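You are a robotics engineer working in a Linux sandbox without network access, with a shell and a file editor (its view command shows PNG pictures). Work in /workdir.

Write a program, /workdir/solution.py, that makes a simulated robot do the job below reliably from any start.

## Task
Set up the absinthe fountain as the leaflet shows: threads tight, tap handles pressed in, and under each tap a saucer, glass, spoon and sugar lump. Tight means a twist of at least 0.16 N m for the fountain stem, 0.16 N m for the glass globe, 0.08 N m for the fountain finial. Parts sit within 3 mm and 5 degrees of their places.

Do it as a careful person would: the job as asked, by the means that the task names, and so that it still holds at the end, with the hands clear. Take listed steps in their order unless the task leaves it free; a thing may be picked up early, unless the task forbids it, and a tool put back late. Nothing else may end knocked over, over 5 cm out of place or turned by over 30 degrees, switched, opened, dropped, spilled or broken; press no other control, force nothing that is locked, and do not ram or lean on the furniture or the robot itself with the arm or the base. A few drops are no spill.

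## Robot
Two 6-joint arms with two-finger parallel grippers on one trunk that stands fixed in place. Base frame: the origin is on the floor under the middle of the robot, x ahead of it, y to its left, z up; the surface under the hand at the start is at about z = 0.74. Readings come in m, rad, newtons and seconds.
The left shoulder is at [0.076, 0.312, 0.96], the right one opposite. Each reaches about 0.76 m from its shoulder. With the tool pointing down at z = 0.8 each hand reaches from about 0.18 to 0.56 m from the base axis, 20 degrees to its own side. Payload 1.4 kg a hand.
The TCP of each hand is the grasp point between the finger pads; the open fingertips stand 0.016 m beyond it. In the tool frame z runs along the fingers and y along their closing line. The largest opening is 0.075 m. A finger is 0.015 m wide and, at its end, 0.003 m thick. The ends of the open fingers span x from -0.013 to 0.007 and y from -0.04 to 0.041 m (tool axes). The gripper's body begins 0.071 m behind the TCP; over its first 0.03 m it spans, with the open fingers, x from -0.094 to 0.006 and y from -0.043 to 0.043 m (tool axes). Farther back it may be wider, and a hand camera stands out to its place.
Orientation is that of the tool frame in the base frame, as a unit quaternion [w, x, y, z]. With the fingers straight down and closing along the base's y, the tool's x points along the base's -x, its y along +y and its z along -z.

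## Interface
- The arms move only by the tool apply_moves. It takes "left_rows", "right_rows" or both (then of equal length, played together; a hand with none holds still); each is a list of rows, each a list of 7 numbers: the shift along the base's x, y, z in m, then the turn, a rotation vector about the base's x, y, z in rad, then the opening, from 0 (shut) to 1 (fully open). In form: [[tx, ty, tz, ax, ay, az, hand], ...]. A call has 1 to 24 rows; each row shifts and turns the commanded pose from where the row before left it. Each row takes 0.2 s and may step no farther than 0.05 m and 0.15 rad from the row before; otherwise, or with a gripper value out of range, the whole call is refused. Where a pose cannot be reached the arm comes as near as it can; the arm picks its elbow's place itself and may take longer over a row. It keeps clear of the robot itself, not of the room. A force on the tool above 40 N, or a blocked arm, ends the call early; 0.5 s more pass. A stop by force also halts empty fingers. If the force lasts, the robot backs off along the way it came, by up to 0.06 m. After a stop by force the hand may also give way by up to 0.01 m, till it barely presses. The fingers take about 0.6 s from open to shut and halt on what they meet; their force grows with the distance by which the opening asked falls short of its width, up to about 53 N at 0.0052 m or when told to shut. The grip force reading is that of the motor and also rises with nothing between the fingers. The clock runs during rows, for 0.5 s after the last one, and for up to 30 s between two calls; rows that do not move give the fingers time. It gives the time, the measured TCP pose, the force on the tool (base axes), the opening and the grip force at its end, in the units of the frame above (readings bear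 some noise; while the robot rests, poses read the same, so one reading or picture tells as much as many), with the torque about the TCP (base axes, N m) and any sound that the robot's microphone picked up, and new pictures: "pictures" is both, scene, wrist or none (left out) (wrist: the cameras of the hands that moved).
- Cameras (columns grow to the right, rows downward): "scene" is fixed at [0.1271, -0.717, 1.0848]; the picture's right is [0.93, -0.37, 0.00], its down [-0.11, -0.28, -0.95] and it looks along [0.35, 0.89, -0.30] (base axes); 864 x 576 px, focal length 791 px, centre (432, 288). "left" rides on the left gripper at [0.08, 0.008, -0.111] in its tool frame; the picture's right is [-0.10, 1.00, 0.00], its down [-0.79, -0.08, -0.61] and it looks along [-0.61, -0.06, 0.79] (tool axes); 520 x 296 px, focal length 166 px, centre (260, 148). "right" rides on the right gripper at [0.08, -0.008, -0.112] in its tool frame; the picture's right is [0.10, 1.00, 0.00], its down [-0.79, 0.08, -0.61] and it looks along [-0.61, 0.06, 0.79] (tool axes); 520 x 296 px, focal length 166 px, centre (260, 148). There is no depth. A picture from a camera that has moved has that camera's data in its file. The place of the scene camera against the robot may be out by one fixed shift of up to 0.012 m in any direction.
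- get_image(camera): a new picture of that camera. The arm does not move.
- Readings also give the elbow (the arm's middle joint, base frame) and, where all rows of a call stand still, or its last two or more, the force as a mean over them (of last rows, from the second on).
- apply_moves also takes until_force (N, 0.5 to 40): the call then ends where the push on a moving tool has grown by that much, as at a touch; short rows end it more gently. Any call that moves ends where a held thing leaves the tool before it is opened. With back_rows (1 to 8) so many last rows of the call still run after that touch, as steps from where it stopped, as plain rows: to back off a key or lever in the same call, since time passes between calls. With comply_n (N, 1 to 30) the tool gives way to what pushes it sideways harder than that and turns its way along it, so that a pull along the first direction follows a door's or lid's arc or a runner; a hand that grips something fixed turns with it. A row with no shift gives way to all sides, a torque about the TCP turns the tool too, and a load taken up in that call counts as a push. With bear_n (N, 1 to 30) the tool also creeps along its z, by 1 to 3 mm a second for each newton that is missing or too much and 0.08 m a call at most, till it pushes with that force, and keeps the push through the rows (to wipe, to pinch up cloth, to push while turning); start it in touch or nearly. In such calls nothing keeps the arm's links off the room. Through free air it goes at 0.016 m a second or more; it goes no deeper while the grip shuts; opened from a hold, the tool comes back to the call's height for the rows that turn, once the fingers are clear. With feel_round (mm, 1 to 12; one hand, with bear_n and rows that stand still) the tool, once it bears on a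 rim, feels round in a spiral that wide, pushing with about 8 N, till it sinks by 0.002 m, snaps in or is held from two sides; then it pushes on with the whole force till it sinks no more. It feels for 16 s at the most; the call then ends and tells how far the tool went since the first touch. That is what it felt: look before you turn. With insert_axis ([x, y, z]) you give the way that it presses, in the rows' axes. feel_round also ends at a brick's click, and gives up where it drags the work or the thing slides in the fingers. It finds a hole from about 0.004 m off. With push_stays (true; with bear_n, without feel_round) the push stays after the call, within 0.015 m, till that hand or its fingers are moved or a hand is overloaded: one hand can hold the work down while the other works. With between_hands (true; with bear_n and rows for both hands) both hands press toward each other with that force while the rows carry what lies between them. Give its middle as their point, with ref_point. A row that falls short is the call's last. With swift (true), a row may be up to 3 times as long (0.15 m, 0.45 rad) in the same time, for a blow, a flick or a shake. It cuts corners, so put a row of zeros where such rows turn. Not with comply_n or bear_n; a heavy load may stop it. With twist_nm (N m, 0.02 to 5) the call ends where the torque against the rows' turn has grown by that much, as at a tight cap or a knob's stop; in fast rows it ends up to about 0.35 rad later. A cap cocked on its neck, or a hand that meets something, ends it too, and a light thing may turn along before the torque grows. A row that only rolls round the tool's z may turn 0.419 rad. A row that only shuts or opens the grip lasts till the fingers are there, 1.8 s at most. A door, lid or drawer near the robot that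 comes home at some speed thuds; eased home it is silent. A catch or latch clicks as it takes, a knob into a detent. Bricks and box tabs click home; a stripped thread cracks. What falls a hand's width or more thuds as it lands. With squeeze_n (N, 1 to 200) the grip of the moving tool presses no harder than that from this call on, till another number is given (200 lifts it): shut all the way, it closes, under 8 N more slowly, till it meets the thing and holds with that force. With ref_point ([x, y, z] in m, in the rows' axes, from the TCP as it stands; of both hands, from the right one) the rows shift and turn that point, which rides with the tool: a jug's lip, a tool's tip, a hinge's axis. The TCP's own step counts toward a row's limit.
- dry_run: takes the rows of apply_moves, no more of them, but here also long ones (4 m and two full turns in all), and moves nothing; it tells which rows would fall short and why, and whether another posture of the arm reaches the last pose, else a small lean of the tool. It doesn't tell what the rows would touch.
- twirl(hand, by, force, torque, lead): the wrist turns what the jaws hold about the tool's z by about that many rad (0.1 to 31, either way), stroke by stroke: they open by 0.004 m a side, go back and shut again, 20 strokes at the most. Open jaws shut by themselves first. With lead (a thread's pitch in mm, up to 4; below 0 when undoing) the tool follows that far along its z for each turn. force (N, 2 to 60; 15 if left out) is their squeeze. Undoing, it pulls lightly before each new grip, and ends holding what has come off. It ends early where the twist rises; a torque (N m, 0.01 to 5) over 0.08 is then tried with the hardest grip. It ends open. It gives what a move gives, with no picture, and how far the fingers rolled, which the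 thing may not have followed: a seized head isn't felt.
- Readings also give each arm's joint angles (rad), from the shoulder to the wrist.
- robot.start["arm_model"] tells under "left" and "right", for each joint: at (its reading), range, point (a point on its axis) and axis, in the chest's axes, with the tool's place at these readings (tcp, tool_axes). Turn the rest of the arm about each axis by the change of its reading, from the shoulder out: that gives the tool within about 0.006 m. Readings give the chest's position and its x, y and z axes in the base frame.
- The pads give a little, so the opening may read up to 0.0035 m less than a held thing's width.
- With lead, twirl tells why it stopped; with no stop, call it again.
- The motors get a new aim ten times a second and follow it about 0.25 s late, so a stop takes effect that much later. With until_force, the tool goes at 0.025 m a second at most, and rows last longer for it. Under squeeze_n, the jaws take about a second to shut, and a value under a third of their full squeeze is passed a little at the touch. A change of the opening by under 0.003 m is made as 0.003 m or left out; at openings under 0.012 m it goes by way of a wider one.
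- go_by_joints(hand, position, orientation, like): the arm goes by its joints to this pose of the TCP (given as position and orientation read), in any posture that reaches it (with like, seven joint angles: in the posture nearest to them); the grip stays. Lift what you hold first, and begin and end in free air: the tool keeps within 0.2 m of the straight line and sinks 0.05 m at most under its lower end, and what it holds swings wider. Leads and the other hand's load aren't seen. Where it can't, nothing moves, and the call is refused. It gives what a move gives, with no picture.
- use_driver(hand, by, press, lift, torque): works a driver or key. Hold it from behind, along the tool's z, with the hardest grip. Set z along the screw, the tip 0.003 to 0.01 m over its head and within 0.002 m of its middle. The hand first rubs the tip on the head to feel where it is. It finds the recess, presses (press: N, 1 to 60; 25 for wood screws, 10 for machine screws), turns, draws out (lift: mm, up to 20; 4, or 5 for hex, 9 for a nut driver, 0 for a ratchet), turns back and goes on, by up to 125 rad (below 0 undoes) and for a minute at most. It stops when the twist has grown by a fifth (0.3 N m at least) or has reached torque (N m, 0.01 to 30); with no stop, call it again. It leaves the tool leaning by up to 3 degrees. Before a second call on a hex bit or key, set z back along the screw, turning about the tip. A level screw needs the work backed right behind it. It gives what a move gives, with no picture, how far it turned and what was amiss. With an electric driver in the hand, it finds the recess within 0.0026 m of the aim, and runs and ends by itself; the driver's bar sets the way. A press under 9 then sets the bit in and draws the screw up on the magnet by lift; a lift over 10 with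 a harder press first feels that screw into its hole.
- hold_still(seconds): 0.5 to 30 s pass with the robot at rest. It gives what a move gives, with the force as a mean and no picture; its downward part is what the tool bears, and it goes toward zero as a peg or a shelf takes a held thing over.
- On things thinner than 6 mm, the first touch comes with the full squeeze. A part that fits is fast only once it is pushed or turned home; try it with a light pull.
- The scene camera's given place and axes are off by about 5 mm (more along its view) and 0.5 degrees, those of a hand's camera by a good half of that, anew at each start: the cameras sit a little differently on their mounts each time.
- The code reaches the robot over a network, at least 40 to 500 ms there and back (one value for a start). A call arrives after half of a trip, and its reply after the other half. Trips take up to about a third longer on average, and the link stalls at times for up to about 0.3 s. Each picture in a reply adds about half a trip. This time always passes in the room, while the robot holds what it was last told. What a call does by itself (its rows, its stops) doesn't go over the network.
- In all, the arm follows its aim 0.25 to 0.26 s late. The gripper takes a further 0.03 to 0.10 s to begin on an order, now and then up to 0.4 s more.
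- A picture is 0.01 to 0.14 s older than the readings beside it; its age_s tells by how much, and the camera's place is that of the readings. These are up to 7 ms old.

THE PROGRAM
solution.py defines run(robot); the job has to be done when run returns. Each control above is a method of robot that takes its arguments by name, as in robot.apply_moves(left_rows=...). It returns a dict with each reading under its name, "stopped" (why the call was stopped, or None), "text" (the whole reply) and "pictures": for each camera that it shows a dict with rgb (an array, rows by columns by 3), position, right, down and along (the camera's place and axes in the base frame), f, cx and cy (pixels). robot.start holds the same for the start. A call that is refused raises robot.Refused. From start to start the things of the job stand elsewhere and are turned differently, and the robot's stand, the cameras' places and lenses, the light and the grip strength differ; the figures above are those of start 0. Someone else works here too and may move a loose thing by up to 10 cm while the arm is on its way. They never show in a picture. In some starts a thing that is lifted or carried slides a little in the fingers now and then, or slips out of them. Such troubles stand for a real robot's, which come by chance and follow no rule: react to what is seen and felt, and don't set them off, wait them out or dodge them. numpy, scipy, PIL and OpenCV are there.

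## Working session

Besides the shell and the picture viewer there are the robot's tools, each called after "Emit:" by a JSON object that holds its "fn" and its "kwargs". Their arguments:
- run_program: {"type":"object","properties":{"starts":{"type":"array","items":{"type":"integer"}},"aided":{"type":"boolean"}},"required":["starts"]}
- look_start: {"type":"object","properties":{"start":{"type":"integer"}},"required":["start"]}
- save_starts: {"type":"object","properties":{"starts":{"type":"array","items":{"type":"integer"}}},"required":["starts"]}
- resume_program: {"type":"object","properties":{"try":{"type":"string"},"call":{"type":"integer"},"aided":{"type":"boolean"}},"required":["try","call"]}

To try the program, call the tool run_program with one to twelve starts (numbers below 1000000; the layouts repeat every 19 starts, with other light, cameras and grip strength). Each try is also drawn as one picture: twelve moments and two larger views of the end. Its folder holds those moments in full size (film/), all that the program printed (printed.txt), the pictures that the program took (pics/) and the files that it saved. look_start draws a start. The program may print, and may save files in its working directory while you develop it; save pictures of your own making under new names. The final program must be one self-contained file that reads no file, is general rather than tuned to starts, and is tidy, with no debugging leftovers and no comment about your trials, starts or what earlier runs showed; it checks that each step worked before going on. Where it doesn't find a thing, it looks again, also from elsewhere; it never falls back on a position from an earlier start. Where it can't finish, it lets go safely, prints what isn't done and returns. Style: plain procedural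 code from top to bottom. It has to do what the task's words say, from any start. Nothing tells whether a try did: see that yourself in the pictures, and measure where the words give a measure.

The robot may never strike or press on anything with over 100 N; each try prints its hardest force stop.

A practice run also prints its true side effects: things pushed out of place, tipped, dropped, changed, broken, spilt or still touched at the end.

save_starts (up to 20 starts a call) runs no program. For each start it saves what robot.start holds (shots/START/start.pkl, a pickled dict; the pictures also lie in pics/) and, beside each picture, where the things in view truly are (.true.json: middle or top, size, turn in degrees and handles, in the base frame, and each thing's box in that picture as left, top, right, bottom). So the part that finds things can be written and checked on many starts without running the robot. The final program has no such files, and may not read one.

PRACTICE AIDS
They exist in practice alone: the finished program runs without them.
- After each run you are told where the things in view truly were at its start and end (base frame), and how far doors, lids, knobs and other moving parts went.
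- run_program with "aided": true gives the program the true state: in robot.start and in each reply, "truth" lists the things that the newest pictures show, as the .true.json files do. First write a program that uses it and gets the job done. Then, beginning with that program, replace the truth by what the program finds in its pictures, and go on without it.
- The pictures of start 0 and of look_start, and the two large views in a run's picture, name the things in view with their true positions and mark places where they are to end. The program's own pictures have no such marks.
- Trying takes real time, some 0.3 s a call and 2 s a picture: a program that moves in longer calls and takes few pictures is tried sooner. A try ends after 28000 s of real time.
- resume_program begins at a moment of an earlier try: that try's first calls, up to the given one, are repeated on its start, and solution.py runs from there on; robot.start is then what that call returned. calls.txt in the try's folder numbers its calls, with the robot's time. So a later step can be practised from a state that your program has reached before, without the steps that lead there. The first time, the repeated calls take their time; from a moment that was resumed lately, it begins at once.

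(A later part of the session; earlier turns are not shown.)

```bash
cd /workdir; cat src/plan.py src/grip.py
```

```text
FINGER_LAYERS = [(14.5, -9, 3), (10.5, -12, 4), (6, -16, 5), (0.5, -21, 6.5), (-6, -27, 8.5), (-14, -35, 11),
                 (-24, -44, 14), (-36, -58, 18), (-50, -90, 24), (-62, -94, 24)]
FINGER_BALLS = np.array([(x, thick / 2, z, thick / 2) for z, back, thick in FINGER_LAYERS
                         for x in np.linspace(6 - thick / 2, back + thick / 2, 5 if z > -45 else 7)]) / 1000
PALM_BALLS = np.array([(x, y, -82, 17) for x in (-9, -32, -56, -79) for y in (-32, -11, 11, 32)]
                      + [(-44, 0, z, 35) for z in (-110, -135, -160)] + [(-82, 0, -105, 19)]
                      + [(x, 0, -120, 10) for x in (-4, 10, 24, 38, 52, 66)]) / 1000
ARM_BALLS = [(1, [(0, 0, z, 0.045) for z in (0.08, 0.14, 0.2)] + [(0, 0, UPPER, 0.058)]),
             (2, [(x, 0, FORE_Z, 0.043) for x in (0.05, 0.1, 0.15, 0.2)] + [(FORE_X, 0, FORE_Z, 0.047)]),
             (3, [(0.035, 0, 0.02, 0.044), (WRIST, 0, 0.058, 0.047), (WRIST, 0, 0.005, 0.046)])]
ARM_COUNT = sum(len(balls) for _, balls in ARM_BALLS)
HAND_RADII = np.r_[FINGER_BALLS[:, 3], FINGER_BALLS[:, 3], PALM_BALLS[:, 3], 0.023]
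RADII = np.r_[[ball[3] for _, balls in ARM_BALLS for ball in balls], HAND_RADII]
JOINT_REACH = np.array([0.55, 0.6, 0.45, 0.28, 0.2, 0.13])


def hand_balls(hand, opening):
    """The middles of balls that fill the gripper and its camera, in the tool frame."""
    finger = FINGER_BALLS[:, :3] + np.multiply.outer(opening, EY / 2)[..., None, :]
    body = np.r_[PALM_BALLS[:, :3], [(0.088, 0.008 * SIDE[hand], -0.121)]]
    return np.concatenate([finger, finger * (1, -1, 1), np.broadcast_to(body, finger.shape[:-2] + body.shape)], -2)


def arm_balls(hand, q, opening):
    frames = links(hand, q)
    return np.concatenate([carry(frames[k], np.array(b)[:, :3]) for k, b in ARM_BALLS] + [carry(frames[5], hand_balls(hand, opening))], -2)


def other(hand):
    return HANDS[hand == "left"]


def world_pose(thing):
    return thing.pose if thing.hand is None else tool(thing.hand) @ thing.in_hand


def room_for(points, radii, skip=(), cap=0.03):
    """Least distance from each row of balls to the things in the room."""
    flat, sizes = points.reshape(-1, 3), np.broadcast_to(radii, points.shape[:-1]).ravel()
    least = np.full(len(flat), cap)
    low, high = flat.T - sizes - cap, flat.T + sizes + cap
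    lowest, highest = low.min(1), high.max(1)
    for name, thing in S.things.items():
        if name in skip:
            continue
        corners = carry(thing.pose, thing.shape.corners)
        a, b = corners.min(0), corners.max(0)
        if (a < highest).all() and (b > lowest).all():
            near = np.nonzero((low[2] < b[2]) & (high[1] > a[1]) & (low[1] < b[1]) & (high[0] > a[0]) & (low[0] < b[0]) & (high[2] > a[2]))[0]
            local = (flat[near] - thing.pose[:3, 3]) @ thing.pose[:3, :3]
            least[near] = np.minimum(least[near], pieces_distance(thing.shape.pieces, local) - sizes[near])
    return least.reshape(points.shape[:-1]).min(-1)


def room_between(points, radii, others):
    """Least distance from each row of balls to the balls of the other arm."""
    flat = points.reshape(-1, 3)
    least = np.full(len(flat), np.inf)
    near = np.nonzero(((flat > others.min(0) - 0.15) & (flat < others.max(0) + 0.15)).all(1))[0]
    for some in np.array_split(near, len(near) // 8000 + 1):
        square = (flat[some] ** 2).sum(1) + (others ** 2).sum(1)[:, None] - 2 * others @ flat[some].T
        least[some] = (np.sqrt(np.maximum(square, 0)) - RADII[:, None]).min(0)
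    return (least.reshape(points.shape[:-1]) - radii).min(-1)


def clearance(hand, q, opening=None, skip=(), load=True, partner=True):
    """Room left round an arm and what it holds, for each row of true joint angles."""
    q, held = np.atleast_2d(q), S.held[hand]
    points = arm_balls(hand, q, S.gap[hand] if opening is None else opening)
    skip = tuple(skip) + ((held.name,) if held else ())
    x, y, z = np.moveaxis(points[:, ARM_COUNT:], -1, 0)
    body = np.minimum(np.hypot(x - 0.06, y - 0.3 * SIDE[hand]) - 0.05, x - np.where(z < 0.87, 0.14, 0.09))
    result = np.minimum(room_for(points, RADII, skip), (body - HAND_RADII).min(1))
    cargo = carry(fk(hand, q) @ held.in_hand, held.shape.skin) if held and load else None
    if cargo is not None:
        result = np.minimum(result, np.minimum(room_for(cargo, 0.0, skip), cargo[..., 0].min(1) - 0.14))
    if partner:
        others = arm_balls(other(hand), joints(other(hand)), S.gap[other(hand)])
        result = np.minimum(result, room_between(points, RADII, others))
        if cargo is not None:
            result = np.minimum(result, room_between(cargo[:, ::3], 0.002, others))
    return result


def solve(hand, T):
    """True joint angles for true tool poses, with the room that the limits leave (below 0: out of reach)."""
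    q, inside = ik(hand, T)
    stretch = np.where(inside < np.minimum(q - Q_LOW, Q_HIGH - q).min(-1), inside, 1.0)
    read = q - S.offset[hand]
    return q, np.minimum(np.minimum(read - Q_LOW, Q_HIGH - read).min(-1) - 0.03, np.minimum(stretch, q[..., 2] - 0.36))


def between(a, b, step=0.012):
    return np.linspace(a, b, int(np.abs(b - a) @ JOINT_REACH / step) + 2)


def route(hand, goal, margin=0.02, skip=()):
    """A path of joint angles from where the arm is to the goal that keeps clear of everything known."""
    start = joints(hand)
    ends = fk(hand, np.array([start, goal]))[:, :3, 3]
    tight = np.minimum(clearance(hand, [start, goal], skip=skip) - 0.002, margin)

    def free(a, b):
        line = between(a, b)
        for q in (line[len(line) // 8::4], line):
            away = norm(fk(hand, q)[:, None, :3, 3] - ends, axis=-1) + 0.05 * np.abs(q[:, None] - [start, goal]).max(-1)
            if (clearance(hand, q, skip=skip) < np.minimum((tight + 0.15 * away).min(1), margin)).any():
                return False
        return True

    if free(start, goal):
        return np.array([goal])
    trees = [[(start, None)], [(goal, None)]]
    for turn in range(500):
        grown, facing = trees[turn % 2], trees[1 - turn % 2]
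        seed = grown[rng.integers(len(grown))][0] if turn % 4 < 2 or turn < 12 else (start + goal) / 2
        T = fk(hand, seed)
        scatter = rng.choice([0.3, 1.0, 2.0])
        shift = rng.normal(size=3) * 0.03 * scatter + rng.uniform(0, 0.1) * EZ - rng.uniform(0, 0.08) * T[:3, 2]
        q, inside = solve(hand, pose(rot(rng.normal(size=3) * 0.15 * scatter) @ T[:3, :3], T[:3, 3] + shift))
        if inside < 0 or clearance(hand, q, skip=skip)[0] < min(tight.min() + 0.003, margin):
            continue
        nearest = min(grown, key=lambda node: np.abs(node[0] - q) @ JOINT_REACH)
        if not free(nearest[0], q):
            continue
        grown.append((q, nearest))
        for link in sorted(facing, key=lambda node: np.abs(node[0] - q) @ JOINT_REACH)[:2]:
            if free(q, link[0]):
                halves = [[], []]
                for half, node in zip(halves, (grown[-1], link) if turn % 2 == 0 else (link, grown[-1])):
                    while node:
                        half.append(node[0])
                        node = node[1]
                path = halves[0][::-1] + halves[1]
                for i in range(len(path) - 2, 0, -1):
                    if free(path[i - 1], path[i + 1]):
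                        del path[i]
                return np.array(path[1:])
    raise Trouble(f"no clear way for the {hand} arm")


def travel(hand, goal, speed=1.0, margin=0.02, skip=()):
    """Moves by a clear route to true joint angles."""
    path, S.sag[hand] = route(hand, goal, margin, skip), np.zeros(6)
    stopped = follow(hand, path, speed)
    if stopped and norm(tool(hand)[:3, 3] - fk(hand, goal)[:3, 3]) > 0.02:
        raise Trouble(f"the {hand} arm was held up: {stopped}")


def shifted(T, shifts):
    return pose(T[:3, :3], T[:3, 3] + shifts)


def way_out(hand, T, opening, loaded=False, skip=()):
    """The best short straight way by which the tool, or what it holds, gets clear from a tight place.

    It gives the shifts along that way and a cost, or None.
    """
    back = -T[:3, 2]
    ways = [unit(back + k * up()) * length for k in (0, 0.5, 1.5, 50) for length in (0.03, 0.055)]
    ways += [unit(back + k * T[:3, 0]) * 0.04 for k in (-0.7, 0.7)]
    if loaded:
        ways = ways[2:8] + [length * (axis_turn(2, a) @ unit((1, 0, rise))) for a in np.arange(12) * np.pi / 6
                            for rise, length in ((0.08, 0.06), (0.3, 0.1), (1, 0.06))]
    share = np.array([0.06, 0.15, 0.3, 0.45, 0.6, 0.8, 1])
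    shifts = np.array(ways)[:, None] * share[:, None] + loaded * 0.002 * up()
    first = clearance(hand, solve(hand, T)[0], opening, skip, partner=False)[0]
    q, reach = solve(hand, shifted(T, shifts))
    for some in np.split(np.arange(len(ways)), [6] if loaded else []):
        some = some[reach[some].min(1) > 0]
        if len(some):
            room = clearance(hand, q[some].reshape(-1, 6), opening, skip, partner=False).reshape(len(some), -1)
            cost = 60 * (0.02 - np.minimum(room[:, -1], 0.02)) + 100 * (0.008 - np.minimum(room, 0.008)).mean(1) + 3 * norm(shifts[some, -1], axis=1)
            cost[(room.min(1) < min(first - 0.001, 0.002)) | (room[:, -1] < 0.006)] = np.inf
            if cost.min() < (1.0 if loaded and some[0] < 6 else np.inf):
                return Bag(shifts=shifts[some[cost.argmin()]], cost=cost.min())
    return None


def add_thing(name, form, place):
    S.things[name] = Bag(name=name, kind=name.rstrip(" 12"), shape=form, pose=place, hand=None, in_hand=None, grip=None, since=0.0,
                         mass=getattr(form, "mass", 0.0), done=False)
    return S.things[name]


def hand_mask(view):
    """Where the hand hides the room in its own camera's picture."""
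    mask = np.zeros(view.rgb.shape[:2], np.uint8)
    pixels, depth = project(view, carry(view.tool, hand_balls(view.hand, view.gap)[:-7]))
    for (u, v), d, r in zip(pixels, depth, HAND_RADII):
        cv2.circle(mask, (int(u), int(v)), int((r + 0.002) / d * view.f * 1.1), 1, -1)
    return mask
def across(low, high, width, cost=0.0):
    """A hold across a round part's axis, between two heights."""
    return (0, 0, low), (0, 0, high), EY, width, cost


HOLDS = {
    "stem": [across(34, 46, 18.2, 0.3), across(80, 100, 30.4), across(105, 150, 22, 0.5), across(155, 183, 17), across(204, 206, 28.8)],
    "bar": [((0, 0, 10), (0, 0, 12), (np.sin(a), np.cos(a), 0), 35.6, 0.0) for a in rad([-35, -20, 0, 20, 35])]
           + [((28, 0, 9.2), (45, 0, 9.2), (0, np.cos(a), np.sin(a)), 9.8, 0.8) for a in rad([-45, -25, 0, 25, 45])],
    "washer": [across(1.5, 1.5, 31.8)],
    "globe": [across(1, 4, 50), across(134, 138, 65.6, 0.4), ((0, 31, 133), (0, 31, 135), (0, 0.98, -0.18), 3.6, 0.3)],
    "handle": [((0, 0, 24), (0, 0, 29), EX, 21.6, 0.0), ((0, 0, 26), (0, 0, 29), EY, 5.4, 0.0)],
    "guard": [across(106, 109, 13.4), across(60, 90, 5.8, 0.3)],
    "lid": [across(33, 34, 4.4)],
    "finial": [across(16, 19, 21.6)],
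    "saucer": [((0, 46, 14.5), (0, 48, 15.9), (0, -0.575, 0.818), 3.0, 0.0)],
    "glass": [across(48, 52, 41.2), across(14, 19, 12, 0.3), across(84, 100, 59, 0.8)],
    "spoon": [((-62, 0, 1), (-50, 0, 1), EY, 10.2, 0.0), ((-22, 0, 1), (-14, 0, 1), EY, 42, 0.3)],
    "sugar": [((0, 0, 9), (0, 0, 11), EY, 15.6, 0.0)],
}
SPARES = {"saucer": (3.3, 4), "guard": (4, 6), "lid": (4, 6)}
PAD = np.array([(x, 0, z) for z in np.arange(16, -30, -2) for x in np.linspace(6, -9 - 0.7 * (16 - z), 9)]) / 1000


def grips_of(form, kind, count=2400):
    """Many ways to hold a kind of thing: tool poses in its frame, with widths, openings and costs."""
    if kind not in S.grips:
        choice = rng.integers(len(HOLDS[kind]), size=count)
        low, high, closing, width, cost = (np.array(column, float)[choice] for column in zip(*HOLDS[kind]))
        contact, closing = (low + rng.uniform(size=(count, 1)) * (high - low)) / 1000, unit(closing) * rng.choice([-1, 1], (count, 1))
        R = tool_frame(np.cross(closing, rng.normal(size=(count, 3))), closing)
        depth = rng.choice([0.013, 0.012, 0.01, 0.008, 0.005, 0.001, -0.003], count)
        frames = pose(R, contact - R[..., 0] * (0.25 * depth - 0.005)[:, None] - R[..., 2] * depth[:, None])
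        width, spare = width / 1000, rng.choice(SPARES.get(kind, (5, 7, 11)), count) / 1000

        def room(points):
            return pieces_distance(form.pieces, carry(frames, points).reshape(-1, 3)).reshape(count, -1)

        pads = np.concatenate([PAD + np.outer(side * width / 2, EY)[:, None] for side in (-1, 1)], 1)
        bite = room(pads).min(1)
        width, opening = width - 2 * bite, np.minimum(width - 2 * bite + 2 * spare, MAX_GAP)
        free = np.minimum((room(hand_balls("left", opening)) - HAND_RADII).min(1),
                          (room(hand_balls("left", width)) - HAND_RADII)[:, 2 * len(FINGER_BALLS):].min(1))
        kept = (np.abs(bite) < (0.003 if kind in ("stem", "glass") else 0.0012)) & (free > (0.001 if kind in SPARES else 0.003))
        cost = cost + 1.2 * ramp(depth, 0.007, 0.014) ** 2 + 0.3 * ramp(depth, 0.002, -0.004) + 0.8 * ramp(free, 0.009, 0.003)
        S.grips[kind] = Bag(frames=frames[kept], contact=contact[kept], width=width[kept], opening=opening[kept], cost=cost[kept])
    return S.grips[kind]


def like_places(form, place, count=24):
    """The places at which a thing looks the same as at this one."""
    count = form.folds or count
    return place @ pose(axis_turn(2, np.arange(count) * 2 * np.pi / count))


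def strain(thing, places, contact, closing):
    """The cost of the turning load that a thing's weight puts on a grip."""
    moment = 9.81 * thing.mass * np.cross(thing.shape.weight_at - contact, places[..., 2, :3])
    return 5 * np.abs((moment * closing).sum(-1)) + 2 * norm(moment, axis=-1)


def posture_cost(q, reach):
    return 1.5 * ramp(reach, 0.25, 0) ** 2 + 0.15 * (q[..., 4] - np.pi / 2) ** 2 + 0.08 * q[..., 5] ** 2


def hold_costs(hand, thing, places, allowed=None, most=1200, skip=()):
    """For each grip of a thing, the least cost of holding it so at one of some like places, and which place that is."""
    grips = grips_of(thing.shape, thing.kind)
    allowed = np.arange(len(grips.cost)) if allowed is None else allowed
    q, reach = solve(hand, places[:, None] @ grips.frames[allowed])
    p, g = np.nonzero(reach > 0)
    costs = np.full((len(places), len(grips.cost)), np.inf)
    q, reach, g = q[p, g], reach[p, g], allowed[g]
    lowest = carry(inv(S.table) @ places[p] @ grips.frames[g], hand_balls(hand, grips.opening[g])[:, CORNER_BALLS])[..., 2]
    cost = grips.cost[g] / 2 + posture_cost(q, reach) + strain(thing, places[p], grips.contact[g], grips.frames[g, :3, 1])
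    kept = np.nonzero((lowest - HAND_RADII[CORNER_BALLS]).min(1) > 0.001)[0]
    kept = kept[np.argsort(cost[kept] + rng.exponential(1.0, len(kept)))[:most]]
    if len(kept):
        room = clearance(hand, q[kept], grips.opening[g[kept]], (thing.name, *skip), load=False, partner=False)
        costs[p[kept], g[kept]] = np.where(room > 0.001, cost[kept] + 1.5 * ramp(room, 0.008, 0.001) ** 2, np.inf)
    return costs.min(0), places[costs.argmin(0)]


CORNER_BALLS = [0, 4, 47, 53, 54, 58, 101, 107, -1]


def passage(hand, thing, place, frame, opening, width, entry=None, skip=()):
    """How the empty hand gets to a thing at a place, and how the thing gets away from there; or None.

    With an entry, the thing goes straight up by that height.
    """
    T, kept = place @ frame, (thing.pose, thing.in_hand, S.held[hand])
    thing.pose, S.held[hand] = place, None
    empty = way_out(hand, T, opening)
    thing.in_hand, S.held[hand] = inv(frame), thing
    loaded = None
    if empty and entry is None:
        loaded = way_out(hand, T, width, True)
    elif empty:
        shifts = np.outer(np.linspace(0, entry, int(entry / 0.008) + 2)[1:], up())
        q, reach = solve(hand, shifted(T, shifts))
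        room = min(clearance(hand, q, width, load=False, partner=False).min(), clearance(hand, q, width, ("room", *skip), partner=False).min())
        loaded = Bag(shifts=shifts, cost=posture_cost(q[-1], reach[-1]) / 2) if reach.min() > 0 and room > 0.001 else None
    thing.pose, thing.in_hand, S.held[hand] = kept
    return Bag(place=place, empty=empty.shifts, loaded=loaded.shifts, cost=empty.cost + loaded.cost) if loaded else None


def best_move(hand, thing, source, target, goal, tries=12):
    """The best grip that works both at the source and at the target, which are given as hold costs."""
    grips, total, best = grips_of(thing.shape, thing.kind), source[0] + target[0], None
    for _ in range(tries):
        k = total.argmin()
        if total[k] >= (best.cost - 1.2 if best else np.inf):
            break
        hold = grips.frames[k], grips.opening[k], grips.width[k]
        start = passage(hand, thing, source[1][k], *hold)
        end = start and passage(hand, thing, target[1][k], *hold, goal.entry, goal.skip)
        if end and (not best or total[k] + start.cost + end.cost < best.cost):
            best = Bag(hand=hand, frame=hold[0], opening=hold[1], width=hold[2], contact=grips.contact[k], start=start, end=end, goal=goal,
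                       cost=total[k] + start.cost + end.cost)
        total = total + 0.5 * (norm(source[1][:, :3] @ grips.frames - source[1][k, :3] @ hold[0], axis=(1, 2)) < 0.25)
        total[k] = np.inf
    return best


def free_spots(thing, count=400):
    """Places on the table and the plinth where a thing could be put down."""
    form, plinth = thing.shape, S.things["plinth"]
    rests = np.array([pose(p=-carry(rest, form.links[:, 0])[:, 2].min() * EZ) @ rest for rest in form.rests])
    x, y = (rng.uniform(-1, 1, (count, 2)) * TABLE_HALF).T
    places = on_table(x, y, rng.uniform(-np.pi, np.pi, count), rests[rng.integers(len(rests), size=count)])
    points = carry(places, form.skin[::2])
    local = carry(inv(S.table), points)
    feet = local[..., 2] < 0.004
    on_top = ((np.abs(local[..., :2]) < TABLE_HALF - 0.025).all(-1) | ~feet).all(1)
    u, v, _ = np.moveaxis(np.abs(carry(inv(plinth.pose), points)), -1, 0)
    in_recess = ((np.hypot(u - 0.1175, v) < 0.033) | ~feet).all(1)
    room = room_for(points, 0.0, (thing.name, "room"))
    return places[on_top & (room > 0.02) & (local[..., 0].max(1) < TABLE_HALF[0] - 0.05)]


def plan_move(thing, goal):
    """The next move that brings a thing to its goal, directly or by way of a free spot on the table."""
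    here = like_places(thing.shape, thing.pose)
    sources = {hand: hold_costs(hand, thing, here) for hand in HANDS}
    targets = {hand: hold_costs(hand, thing, goal.places, skip=goal.skip[:0]) for hand in goal.hands}
    moves = [best_move(hand, thing, sources[hand], targets[hand], goal) for hand in goal.hands]
    best = min(filter(None, moves), key=lambda move: move.cost, default=None)
    if best and best.cost < 6:
        return best
    best_cost = best.cost - 2.5 if best else np.inf
    first = {hand: np.argsort(cost + rng.exponential(0.5, len(cost)))[:min(60, np.isfinite(cost).sum())] for hand, (cost, _) in sources.items()}
    last = {hand: np.argsort(cost + rng.exponential(0.5, len(cost)))[:min(60, np.isfinite(cost).sum())] for hand, (cost, _) in targets.items()}
    stops = []
    for spot in free_spots(thing, 1500)[:150]:
        there = like_places(thing.shape, spot, 16)
        onward = [(hand, hold_costs(hand, thing, there, last[hand], 30)) for hand in goal.hands]
        taker, taken = min(onward, key=lambda item: (item[1][0] + targets[item[0]][0]).min())
        rest = (taken[0] + targets[taker][0]).min()
        for hand in HANDS:
            if len(first[hand]) and rest < np.inf:
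                brought = hold_costs(hand, thing, there, first[hand], 30)
                stops.append(((brought[0] + sources[hand][0]).min() + rest, hand, brought, taker, taken, there))
    for cost, hand, brought, taker, taken, there in sorted(stops, key=lambda stop: stop[0])[:12]:
        if cost * 0.6 + 1.5 < best_cost:
            move = best_move(hand, thing, sources[hand], brought, Bag(places=there, entry=0.03, skip=(), final=False), 5)
            follower = move and best_move(taker, thing, taken, targets[taker], goal, 5)
            if follower and 0.6 * (move.cost + follower.cost) < best_cost:
                best, best_cost = move, 0.6 * (move.cost + follower.cost)
                best.follower = follower  # dev
    return best
```

```bash
cd /workdir; cat src/find.py; cat t/h.py t/e10.py t/x13.py
```

```text
PAINTED = {GOLD: GOLD, WOOD: WOOD, RED: RED, BLUE: BLUE, BLACK: BLACK, WHITE: WHITE, STEEL: WHITE}


def on_table(x, y, yaw, rest):
    return S.table @ pose(axis_turn(2, yaw), np.stack(np.broadcast_arrays(x, y, 0), -1)) @ rest


def up():
    return S.table[:3, 2]


def middle(thing):
    return carry(world_pose(thing), thing.shape.centre)


def grid_over(low, high, step):
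    return [np.arange(a, b + step / 2, step) for a, b in zip(low, high)]


def level_warp(view, image, xs, ys, height):
    """What a picture shows at the cells of a level grid over the table, and how far ahead these lie."""
    M = (inv(view.pose) @ S.table)[:3] @ np.array([[xs[1] - xs[0], 0, xs[0]], [0, ys[1] - ys[0], ys[0]], [0, 0, height], [0, 0, 1]])
    H = np.array([[view.f, 0, view.centre[0]], [0, view.f, view.centre[1]], [0, 0, 1]]) @ M
    depth = np.float32(M[2, 0] * np.arange(len(xs)) + M[2, 2]) + np.float32(M[2, 1] * np.arange(len(ys)))[:, None]
    return cv2.warpPerspective(image, H, (len(xs), len(ys)), flags=cv2.INTER_LINEAR | cv2.WARP_INVERSE_MAP), depth


def cover(mask, view, piece, place):
    pixels, depth = project(view, carry(place @ piece.place, piece.skin[::len(piece.skin) // 500 + 1, :3]))
    if (depth > 0.02).sum() > 3:
        outline = cv2.convexHull(np.int32(pixels[depth > 0.02].round()))
        cv2.polylines(cv2.fillConvexPoly(mask, outline, 1), [outline], True, 1, 3)
    return mask


def open_view(view, paint=None, skip=()):
    """The pixels that show neither an arm nor a known thing of that paint."""
    mask = view.mask.copy()
    pixels, depth = project(view, view.arm[:, :3])
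    for (u, v), d, r in zip(pixels[depth > 0.05], depth[depth > 0.05], view.arm[depth > 0.05, 3]):
        cv2.circle(mask, (int(u), int(v)), int(r / d * view.f), 1, -1)
    for thing in S.things.values():
        for piece in thing.shape.pieces:
            if thing.name not in skip and paint is not None and PAINTED.get(piece.material) == paint:
                cover(mask, view, piece, place_in(view, thing))
    return np.float32(mask == 0)


def paint_layers(views, paint, xs, ys, heights, skip):
    """For each height, how well the pictures agree that the cells of a grid have that paint."""
    sums = np.zeros((len(heights), len(ys), len(xs), 2), np.float32)
    leaflet = S.things.get("leaflet")
    board = inv(leaflet.pose @ leaflet.shape.pieces[0].place) @ S.table if leaflet else np.eye(4)
    behind = [board[0, 0] * xs + board[0, 1] * ys[:, None] + board[0, 2] * height + board[0, 3] > 0 for height in heights]
    for view in views:
        free = open_view(view, paint, skip)
        screen = cover(np.zeros_like(free), view, leaflet.shape.pieces[0], leaflet.pose) if leaflet else 0 * free
        image = np.dstack([np.float32(likeness(view, np.float32(view.rgb), paint)) * free, free, screen])
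        for total, height, far in zip(sums, heights, behind):
            seen, depth = level_warp(view, image, xs, ys, height)
            total += seen[..., :2] * ((depth > 0.04) * (1 - far * seen[..., 2]) / (depth * depth + 0.02))[..., None]
    return sums[..., 0] / (sums[..., 1] + 4)


def yaws_of(form, rest, step):
    upright = rest[2, 2] > 0.999
    if upright and form.folds == 0:
        return np.zeros(1)
    span = 2 * np.pi / (form.folds if upright else 1)
    return np.linspace(0, span, int(np.clip(span * form.size / step, 6, 72)), endpoint=False)


def best_cells(scores, yaws, xs, ys, rest, apart, count):
    """The places at the highest peaks of scores that are given for each yaw and cell."""
    top = scores.max(0)
    rows, columns = np.nonzero(top == ndimage.maximum_filter(top, 2 * int(apart / (xs[1] - xs[0])) + 1))
    found = []
    for k in np.argsort(-top[rows, columns])[:count]:
        i, j = rows[k], columns[k]
        found.append((float(top[i, j]), on_table(xs[j], ys[i], yaws[scores[:, i, j].argmax()], rest)))
    return found


def paint_scan(form, rest, views, low, high, skip=()):
    """Likely places of a shape on the table, going by its colours."""
    cell = np.clip(form.size / 22, 0.003, 0.007)
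    xs, ys = grid_over(low - form.size / 2, high + form.size / 2, cell)
    side = np.arange(-int(form.size / cell) - 4, int(form.size / cell) + 5) * cell
    flat = np.stack(np.meshgrid(side, side), -1).reshape(-1, 2)
    yaws = yaws_of(form, rest, 2.2 * cell)
    scores = np.zeros((len(yaws), len(ys), len(xs)), np.float32)
    heights = carry(rest, form.skin)[:, 2]
    shown = form.normals @ rest[2, :3] > -0.3
    paints = {PAINTED[m] for m in set(form.paints) if m in PAINTED and (form.paints == m).mean() > 0.03}
    for paint in paints:
        pieces = [p for p in form.pieces if PAINTED.get(p.material) == paint]
        own = shown & np.isin(form.paints, [p.material for p in pieces])
        levels = np.unique(np.round(np.percentile(heights[own], (15, 40, 65, 90)) / 0.003)) * 0.003
        away = np.array([pieces_distance(pieces, carry(inv(rest), np.c_[flat, np.full(len(flat), z)])) for z in levels])
        inside, around = away < 0.53 * cell, (away > 1.3 * cell) & (away < 3.7 * cell)
        masks = np.float32(inside / inside.sum() - 0.8 * around / around.sum()).reshape(len(levels), len(side), -1)
        for layer, mask in zip(paint_layers(views, paint, xs, ys, levels, skip), masks):
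            for score, yaw in zip(scores, yaws):
                turn = cv2.getRotationMatrix2D((len(side) // 2,) * 2, -np.degrees(yaw), 1)
                score += cv2.filter2D(layer, -1, cv2.warpAffine(mask, turn, mask.shape)) / len(paints)
    scores[:, :, (xs < low[0]) | (xs > high[0])] = -1
    scores[:, (ys < low[1]) | (ys > high[1])] = -1
    return best_cells(scores, yaws, xs, ys, rest, min(form.size / 2, 0.02), 5)


def edge_field(view):
    """For eight directions, how much more of an edge each pixel is near than its surroundings are; last, if it is in view."""
    if id(view) not in S.fields:
        image = cv2.GaussianBlur(np.float32(view.rgb), (0, 0), 0.6)
        gx, gy = cv2.Sobel(image, -1, 1, 0) / 8, cv2.Sobel(image, -1, 0, 1) / 8
        xx, yy, xy, light = (cv2.transform(x, THIRDS[None]) for x in (gx * gx, gy * gy, gx * gy, image))
        free, fields = open_view(view), []
        strength = free * (xx + yy) / (xx + yy + (0.5 * view.grain + 0.03 * (light + 20)) ** 2)
        for angle in np.float32(np.arange(8) * np.pi / 4):
            along = np.square(np.square(0.5 + ((xx - yy) * np.cos(angle) + 2 * xy * np.sin(angle)) / (2 * (xx + yy) + 1e-6)))
            near = cv2.GaussianBlur(cv2.dilate(strength * along, np.ones((3, 3))), (0, 0), 1.05)
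            fields.append(near - 0.8 * cv2.blur(near, (19, 19)))
        S.fields[id(view)] = view, np.int8(100 * free * np.array(fields + [free]))
    return S.fields[id(view)][1]


def edge_scan(form, rest, views, low, high, skip=()):
    """Likely places of a shape on the table, going by its edges."""
    step = np.clip(form.size / 10, 0.002, 0.004)
    xs, ys = grid_over(low, high, step)
    yaws = yaws_of(form, rest, 2.5 * step)
    scores, weights = np.zeros((2, len(yaws), len(ys), len(xs)), np.float32)
    tiles = [(rows, columns) for rows in np.array_split(np.arange(len(ys)), int(np.ptp(ys) / 0.075) + 1)
             for columns in np.array_split(np.arange(len(xs)), int(np.ptp(xs) / 0.075) + 1)]
    centres = [carry(on_table(xs[c].mean(), ys[r].mean(), 0, rest), form.centre) for r, c in tiles]
    chosen = [best_views(views, centre, 7) for centre in centres]
    for view in views:
        own = [tile for tile, some in zip(tiles, chosen) if any(v is view for v in some)]
        for (rows, columns), k in product(own, range(len(yaws))):
            x, y = xs[columns], ys[rows]
            edges = edges_in(view, form, on_table(x.mean(), y.mean(), yaws[k], rest), most=40)
            if len(edges.points) > 8:
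                shifts = np.stack(np.meshgrid(x - x.mean(), y - y.mean()), -1) @ S.table[:3, :2].T
                pixels = project(view, edges.points + shifts[:, :, None])[0]
                u, v = np.moveaxis(np.clip(np.rint(pixels), 0, 2 * view.centre).astype(int), -1, 0)
                turn = np.rint(np.arctan2(edges.across[:, 1], edges.across[:, 0]) * 8 / np.pi).astype(int) % 8
                scores[k][np.ix_(rows, columns)] += edge_field(view)[turn, v, u].sum(-1)
                weights[k][np.ix_(rows, columns)] += edge_field(view)[8, v, u].sum(-1)
    return best_cells(scores / (weights + 4000), yaws, xs, ys, rest, min(form.size / 2, 0.02), 5)


def best_views(views, point, count):
    """Near pictures that show a point from different sides."""
    shown = [v for v in views if in_picture(v, *project(v, point), 12) and not behind_hand(v, point)[0]]
    ways = np.array([v.pose[:3, 3] - point for v in shown]).reshape(-1, 3)
    cost, chosen = np.log(norm(ways, axis=1)), []
    if "leaflet" in S.things and shown:
        cost += 2 * blocked(opaque(SHAPES["leaflet"], S.things["leaflet"].pose, -0.005), point + ways, point)
    for _ in range(min(count, len(shown))):
        k = cost.argmin()
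        chosen.append(shown[k])
        cost += 0.4 * np.exp((unit(ways) @ unit(ways[k]) - 1) / 0.05)
        cost[k] = np.inf
    return chosen


def paint_agreement(form, place, views, skip=(), hand=None):
    """The share of a shape's visible skin that has the right colour in the pictures."""
    shares, weights = [0.5], [1e-3]
    for view in views:
        seen = place if hand is None else view.tools[hand] @ place
        points, eye = carry(seen, form.skin), view.pose[:3, 3]
        facing = (unit(eye - points) * (form.normals @ seen[:3, :3].T)).sum(1)
        kept = np.nonzero((facing > 0.4) & in_picture(view, *project(view, points)) & np.isin(form.paints, (GOLD, WOOD, RED, WHITE)))[0]
        kept = kept[::len(kept) // 120 + 1]
        screens = opaque(form, seen) + screens_before(view, carry(seen, form.centre), form.size, skip)
        kept = kept[~blocked(screens, points[kept], eye) & ~behind_arm(view, points[kept])]
        for material in set(form.paints[kept]):
            own = kept[form.paints[kept] == material]
            shares.append(likeness(view, lookup(view.rgb, project(view, points[own])[0][None])[0].astype(np.float32), material).mean())
            weights.append(len(own))
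    return np.average(shares, weights=weights)


def intrusion(form, place, skip):
    """How deep a shape at a place would lie in the known things."""
    points = carry(place, form.skin[::3])
    if any(t.shape is form and t.name not in skip and norm(middle(t) - carry(place, form.centre)) < 0.7 * form.size for t in S.things.values()):
        return form.size
    return max(-room_for(points, 0.0, skip), 0)


def confirm(form, start, views, skip=(), shift=0.008):
    """Fits a shape that rests on the table to the pictures, and scores how well it explains them."""
    views = best_views(views, carry(start, form.centre), 8)
    ranges = [r for r in (0.008, 0.006, 0.004, 0.003, 0.002) if r <= shift] + [0.001, 0.0005]
    result = fit(form, start, views, doubt(start, shift, 0.0015, 0.01 if (start[:3, 2] @ up()) > 0.99 else 0.03, 0.3, up()), skip, ranges=ranges)
    result.paint = paint_agreement(form, result.place, views, skip)
    result.score = result.support * (1 if GLASS in form.paints else 0.5 + result.paint) * ramp(intrusion(form, result.place, skip), 0.012, 0.005)
    return result


def find_table(views):
    """Finds the table's outline in a picture from above that is put together from the views."""
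    xs, ys = grid_over((0.05, -0.7), (0.98, 1.15), 0.004)
    layers = []
    for view in views:
        seen, depth = level_warp(view, np.dstack([np.log(view.rgb * view.balance + 10), open_view(view)]), xs, ys, 0)
        layers.append(np.where((seen[..., 3:] > 0.99) & (np.abs(depth[..., None] - 0.3) < 0.25), seen[..., :3], 9).astype(np.float16))
    layers = np.sort(layers, 0)
    top = np.float32(np.take_along_axis(layers, (layers < 9).sum(0, keepdims=True) // 2, 0)[0])
    change = top - np.median(top[(np.abs(ys + 0.1) < 0.2)][:, np.abs(xs - 0.5) < 0.2], (0, 1))
    like = np.float32(np.exp(-change.var(2) / 0.04 ** 2 - change.mean(2) ** 2 / 0.5 ** 2))
    beyond = (np.abs(np.stack(np.meshgrid(*grid_over(-TABLE_HALF - 0.12, TABLE_HALF + 0.12, 0.004)), -1)) - TABLE_HALF).max(-1)
    mask = np.float32(-np.sign(beyond) * (np.abs(beyond) < 0.018))
    yaws = rad(np.arange(-10, 10.1, 0.5))
    turns = [cv2.getRotationMatrix2D((mask.shape[1] / 2, mask.shape[0] / 2), -np.degrees(yaw), 1) for yaw in yaws]
    scores = np.array([cv2.filter2D(like, -1, cv2.warpAffine(mask, turn, mask.shape[::-1]), borderType=cv2.BORDER_CONSTANT) for turn in turns])
    start = best_cells(scores, yaws, xs, ys, np.eye(4), 0.05, 1)[0][1]
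    S.table = fit(TABLE, start, views, doubt(start, 0.01, 0.01, 0.02, 0.02), ranges=(0.01, 0.008, 0.006, 0.004, 0.003, 0.002, 0.001, 0.001)).place


def search(kind, views, low, high, skip=(), thorough=False):
    """The best fit of a kind of thing within a part of the table, or None."""
    form = SHAPES[kind]
    scan = edge_scan if thorough or kind in ("glass", "guard", "sugar", "globe") else paint_scan
    sought = BALL if kind == "globe" else form
    proposals = sorted((p for rest in sought.rests for p in scan(sought, rest, views, low, high, skip)), key=lambda p: -p[0])
    starts = [start for value, start in proposals if value > 0.5 * proposals[0][0] and intrusion(sought, start, skip) < 0.02][:4]
    results = sorted((confirm(sought, start, views, skip) for start in starts), key=lambda r: -r.score)
    if results and any(rest[2, 2] < 0.9 for rest in form.rests):
        spots = [carry(inv(S.table) @ r.place, sought.centre)[:2] for r in results[:1 + (sought is BALL)]]
        results = [] if sought is BALL else results
        for spot, rest in product(spots, form.rests):
            near = edge_scan(form, rest, views, spot - form.size / 4, spot + form.size / 4, skip)
            results += [confirm(form, start, views, skip, 0.004) for value, start in near[:2] if value > 0.7 * near[0][0]]
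    return max(results, key=lambda r: r.score, default=None)


def level_table():
    """Sets the table's plane by the heights at which the things on it are seen."""
    rows = []
    for thing in [t for t in S.things.values() if t.kind in ("plinth", "saucer", "lid", "dish", "holder", "rack", "washer stand", "bar stand", "guard")]:
        result = fit(thing.shape, thing.pose, best_views(S.views, middle(thing), 12), doubt(thing.pose, 0.004, 0.005, 0.01, 0.03, up()),
                     [thing.name], ranges=(0.003, 0.002, 0.001, 0.0005))
        thing.pose = result.place
        x, y, z = carry(inv(S.table), result.place[:3, 3])
        rows.append(np.array([1, x, y, z]) / np.sqrt(result.spread[5, 5] + 0.0005 ** 2))
    rows = np.r_[rows, np.diag([100, 200, 200, 0])]
    lift, along_x, along_y = np.linalg.lstsq(rows[:, :3], rows[:, 3])[0]
    S.table = S.table @ pose(rot([along_y, -along_x, 0]), (0, 0, lift))
import pickle,time,traceback
np.set_printoptions(precision=1,suppress=True,linewidth=220)
START=int(os.getcwd().split('start')[-1].split('_')[0]) if 'start' in os.getcwd() else 0
LOGF=open('log.txt','a');CALLS=[];COUNT=[0]
def log(*a): print('%6.0f'%S.now['clock'],*a,file=LOGF,flush=True)
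class Counted:
    def __init__(s,r): s.r=r;s.start=r.start;s.Refused=r.Refused
    def __getattr__(s,n):
        def f(**k):
            out=getattr(s.r,n)(**k);COUNT[0]+=1
            CALLS.append((COUNT[0],n,k,{a:b for a,b in out.items() if a not in('pictures','arm_model')},{h:S.aim[h].copy() for h in HANDS}))
            extra=[l for l in out['text'].split('\n') if l and not l.startswith(('left_','right_','clock','chest','left joints allow','right joints allow'))]
            if extra and n!='get_image': log('   #%d'%COUNT[0],n,' | '.join(extra)[:260])
            return out
        return f
def restore(robot,point=None):
    begin(Counted(robot))
    if point:
        d=pickle.load(open(point,'rb'));things=d.pop('things');held=d.pop('held');COUNT[0]=d.pop('count');S.__dict__.update(d);S.things={}
        for n,t in things.items(): add_thing(n,SURROUNDINGS if n=='room' else SHAPES[n.rstrip(' 12')],t['pose']).__dict__.update(t)
        S.held={h:S.things.get(n) for h,n in held.items()};return
    d=pickle.load(open(f'/workdir/runs/{"006" if START<12 else "008"}_start{START}/survey.pkl','rb'))
    S.offset,S.flex,S.mount=d['offset'],d['flex'],d['mount'];S.things={}
    S.table,P=pickle.load(open(f'/workdir/t/found{START}.pkl','rb'))
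    for n,p in P.items(): add_thing(n,SHAPES[n.rstrip(' 12')],p)
    add_thing('room',SURROUNDINGS,S.table)
    pl=S.things['plinth']
    if pl.pose[1,0]>0: pl.pose=pl.pose@at(turn=(0,0,180))
def checkpoint(name):
    d={k:v for k,v in S.__dict__.items() if k not in('robot','now','views','fields','grips','things','held','pairs')}
    d['things']={n:{k:v for k,v in t.__dict__.items() if k!='shape'} for n,t in S.things.items()};d['held']={h:t and t.name for h,t in S.held.items()};d['count']=COUNT[0]
    pickle.dump(d,open(f'cp_{name}.pkl','wb'));log('checkpoint',name,'call',COUNT[0],'cpu %.0f'%time.process_time())
SHOTS=[]
def shot(v,items,X,r,label='',skip=()):
    z=unit(X-v.pose[:3,3]);x=unit(np.cross(z,EZ));T=pose(np.stack([x,np.cross(z,x),z],1),X);xs=np.linspace(-r,r,320);ys=xs[30:290];eye=v.pose[:3,3]
    u=np.float32(project(v,carry(T,np.stack([*np.meshgrid(xs,ys),np.zeros((len(ys),len(xs)))],-1)))[0]);im=cv2.remap(v.rgb,u[...,0],u[...,1],cv2.INTER_CUBIC)
    for form,place in items:
        e=edges_in(v,form,place,screens_before(v,carry(place,form.centre),form.size,skip),most=300);d=e.points-eye;L=carry(inv(T),eye+d*(((X-eye)@z)/(d@z))[:,None])
        for a,b,_ in L: cv2.circle(im,(int((a-xs[0])/(xs[1]-xs[0])*16),int((b-ys[0])/(xs[1]-xs[0])*16)),11,(0,255,0),-1,cv2.LINE_AA,4)
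    os.makedirs('ov',exist_ok=True);cv2.putText(im,'%d %s'%(len(SHOTS),label),(3,14),0,.45,(255,255,0),1);cv2.imwrite('ov/%03d.jpg'%len(SHOTS),im[...,::-1]);SHOTS.append(label)
def dpose(A,B):
    return 'd%s r%s'%((B[:3,3]-A[:3,3])*1000,np.degrees(rotvec(B[:3,:3]@A[:3,:3].T)))
def felt(hand):
    return 'F%s M%s gap %.1f grip %.0f'%(S.now.get(hand+'_mean force',S.now[hand+'_force']),S.now[hand+'_moment'],gap(hand)*1000,S.now[hand+'_grip_force'])
def run(robot):
    try: main(robot)
    except Exception: log(traceback.format_exc());print(traceback.format_exc()[-600:])
    pickle.dump(CALLS,open('calls.pkl','wb'))
    if S.views: pickle.dump(S.views[-40:],open('views.pkl','wb'))
def jf(hand,T):
    q,reach=solve(hand,T)
    if np.min(reach)<-.02: raise Trouble('out of reach')
    return q
def refit(thing,views,shift=.003):
    r=fit(thing.shape,thing.pose,views,doubt(thing.pose,shift,.001,.01,.1,up()),[thing.name],ranges=(shift,.002,.001,.0005,.0003))
    log('refit',thing.name,dpose(thing.pose,r.place),'sup %.2f'%r.support,r.counts);thing.pose=r.place
    shot(views[-1],[(thing.shape,r.place)],middle(thing),thing.shape.size*1.2+.005,thing.name,[thing.name]);return r
def inhand(thing,views,turn=.08,shift=.002):
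    R=thing.in_hand[:3,:3];c=carry(inv(thing.in_hand),np.zeros(3))
    A=np.zeros((6,6));A[:3,:3]=R.T;A[3:,3:]=R.T;A[3:,:3]=np.cross(c,R).T
    r=fit(thing.shape,thing.in_hand,views,A@np.diag(np.square([.03,turn,.03,shift,.001,shift]))@A.T,[thing.name],hand=thing.hand)
    log('inhand',thing.name,dpose(thing.in_hand,r.place),'sup %.2f'%r.support,r.counts);thing.in_hand=r.place
    for v in views: shot(v,[(thing.shape,place_in(v,thing))],middle(thing),thing.shape.size*1.2+.005,'held '+thing.name,[thing.name])
    return r
def shut(hand,opening,squeeze=None):
    send(hand,[aimed(hand)]*3,opening,**({'squeeze_n':squeeze} if squeeze else {}))
def pick(thing,m,squeeze):
    hand=m.hand;like=inv(thing.pose)@m.start.place@m.frame;S.gap[hand]=m.opening
    travel(hand,jf(hand,shifted(thing.pose@like,m.start.empty[-1])));send(hand,[aimed(hand)]);v=snap(hand);refit(thing,[v])
    T=thing.pose@like;follow(hand,jf(hand,shifted(T,np.r_[m.start.empty[::-1],[[0,0,0]]])),.3)
    settle(hand,jf(hand,T))
    refit(thing,[v,snap(hand)],.002);T=thing.pose@like;settle(hand,jf(hand,T))
    shut(hand,0,squeeze);log('  expected width %.1f'%(m.width*1000),felt(hand))
    thing.in_hand=inv(tool(hand))@thing.pose;thing.in_hand[1,3]-=carry(thing.in_hand,m.contact)[1];thing.hand=hand;S.held[hand]=thing
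    follow(hand,jf(hand,shifted(T,m.start.loaded)),.3);send(hand,[aimed(hand)]*2);log('  lifted',dpose(shifted(T,m.start.loaded[-1]),tool(hand)),felt(hand))
    inhand(thing,[snap(hand)])
def nearest_like(thing,goal):
    P=like_places(thing.shape,goal,360);return P[(P[:,:3,:3]*world_pose(thing)[:3,:3]).sum((1,2)).argmax()]
def weigh(thing):
    hand=thing.hand;T=tool(hand);out=[];F=[]
    for dz in (.03,0):
        follow(hand,jf(hand,shifted(T,dz*EZ)),.3);send(hand,[aimed(hand)]*3);q=read_joints(hand);out.append((aimed(hand)-q)*STIFFNESS);F.append(S.now[hand+'_mean force'][2])
    per=-load_torque(hand,q)/thing.mass;log('  mass by joint (g)',(1000*np.mean(out,0)/(per+1e-9))[1:4],F)
def helper(hand,X,dist,wish,n=6000):
    base=np.arctan2(X[1]-.3*SIDE[hand],X[0]-.06)
    R=aim(base+rng.uniform(-1.3,1.6,n),rng.uniform(-.4,1.9,n),rng.normal(size=n)*.5)
    ray=unit(np.c_[rng.uniform(-.9,.9,n),rng.uniform(-.5,.0,n),np.ones(n)]);d=dist*rng.uniform(1,3,n)
    T=pose(R,X-np.einsum('nij,nj->ni',R,carry(S.mount[hand],ray*d[:,None])))
    q,room=solve(hand,T);way=unit(carry(T,S.mount[hand][:3,3])-X)
    cost=np.log(d*ray[:,2])+1.5*np.arccos(way@unit(wish))+.5*np.hypot(ray[:,0],ray[:,1])
    I=np.nonzero(room>0)[0];I=I[np.argsort(cost[I])][:900]
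    for some in np.array_split(I,12):
        ok=clearance(hand,q[some],0.075)>.025
        if ok.any(): return q[some[ok][0]]
STUD=shape(SHAPES['plinth'].pieces[1])
def stroke_of(hand,frame,place,opening,skip,lift=0.0,most=130):
    a=rad(np.arange(-180,180,5));P=place@pose(axis_turn(2,-a));ok=np.ones(len(a),bool)
    for z in {0,lift}:
        q,r=solve(hand,pose(p=z*up())@P@frame);ok&=r>.04;ok[ok]=clearance(hand,q[ok],opening,skip,load=False,partner=False)>.006
    runs=[np.argmin(np.r_[np.roll(ok,-k),False][:most//5+2]*(np.arange(most//5+2)<=most//5)) for k in range(len(a))]
    cost=[-n+posture_cost(np.roll(q,-k,0)[:max(n,1)],np.roll(r,-k)[:max(n,1)]).mean() for k,n in enumerate(runs)]
    k=np.argmin(cost);log('stroke',''.join('#' if o else '.' for o in np.roll(ok,-k)));return P[k],rad(5*(runs[k]-1))
def only_pick(thing,hands=HANDS,want=None):
    g=grips_of(thing.shape,thing.kind);best=None
    for h in hands:
        c,p=hold_costs(h,thing,like_places(thing.shape,thing.pose),most=2500)
        if want: c=c+want(p@g.frames,g)
        for k in np.argsort(c)[:15]:
            if c[k]<np.inf:
                w=passage(h,thing,p[k],g.frames[k],g.opening[k],g.width[k])
                if w and (not best or c[k]+w.cost<best.cost): best=Bag(hand=h,frame=g.frames[k],opening=g.opening[k],width=g.width[k],contact=g.contact[k],start=w,cost=c[k]+w.cost)
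    if best:
        T=best.start.place@best.frame;log('=====',thing.name,best.hand,'cost %.1f'%best.cost,best.contact*1000,'pitch %.0f closing tilt %.0f'%(np.degrees(np.arcsin(-T[2,2])),np.degrees(np.arcsin(T[2,1]))),'depth %.0f'%(1000*carry(inv(best.frame),best.contact)[2]))
    return best
def pivot_fit(thing,m,views):
    c=carry(thing.in_hand,m.contact);base=thing.in_hand;out=[]
    for a in range(-100,101,10):
        s=turn_about(c,rad(a)*EY)@base;out.append((fit(thing.shape,s,views,np.diag(np.square([.06]*3+[.004]*3)),[thing.name],hand=thing.hand,ranges=(.004,.002,.001)),a))
    r,a=max(out,key=lambda o:o[0].support*min(1,o[0].counts.sum()/40)-abs(o[1])*.0003);thing.in_hand=r.place;log('pivot',a,'sup %.2f'%r.support,dpose(base,r.place))
def put_back(thing,m):
    hand=m.hand;T=thing.pose@inv(thing.in_hand);follow(hand,jf(hand,shifted(T,m.start.loaded[::-1])),.3);follow(hand,jf(hand,T),.2)
    S.held[hand]=None;thing.hand=None;follow(hand,jf(hand,T),.2);shut(hand,m.opening);follow(hand,jf(hand,shifted(T,m.start.empty)),.3);refit(thing,[snap(hand)])
def main(robot):
    restore(robot);park('right')
    for name,squeeze in [('bar',50),('washer',6),('guard',30),('lid',50),('finial',30),('handle 1',40),('saucer 2',30),('glass 2',20),('spoon 1',30),('sugar 1',6),('stem',60),('globe',40)]:
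        t=S.things[name];m=only_pick(t)
        if not m: log('no pick',name);continue
        try:
            park(other(m.hand));pick(t,m,squeeze);weigh(t)
            if name in('stem','globe'):
                v=snap(m.hand);pivot_fit(t,m,[v]);inhand(t,[v]);checkpoint(name)
            put_back(t,m)
        except Trouble as e: log(e);break
```

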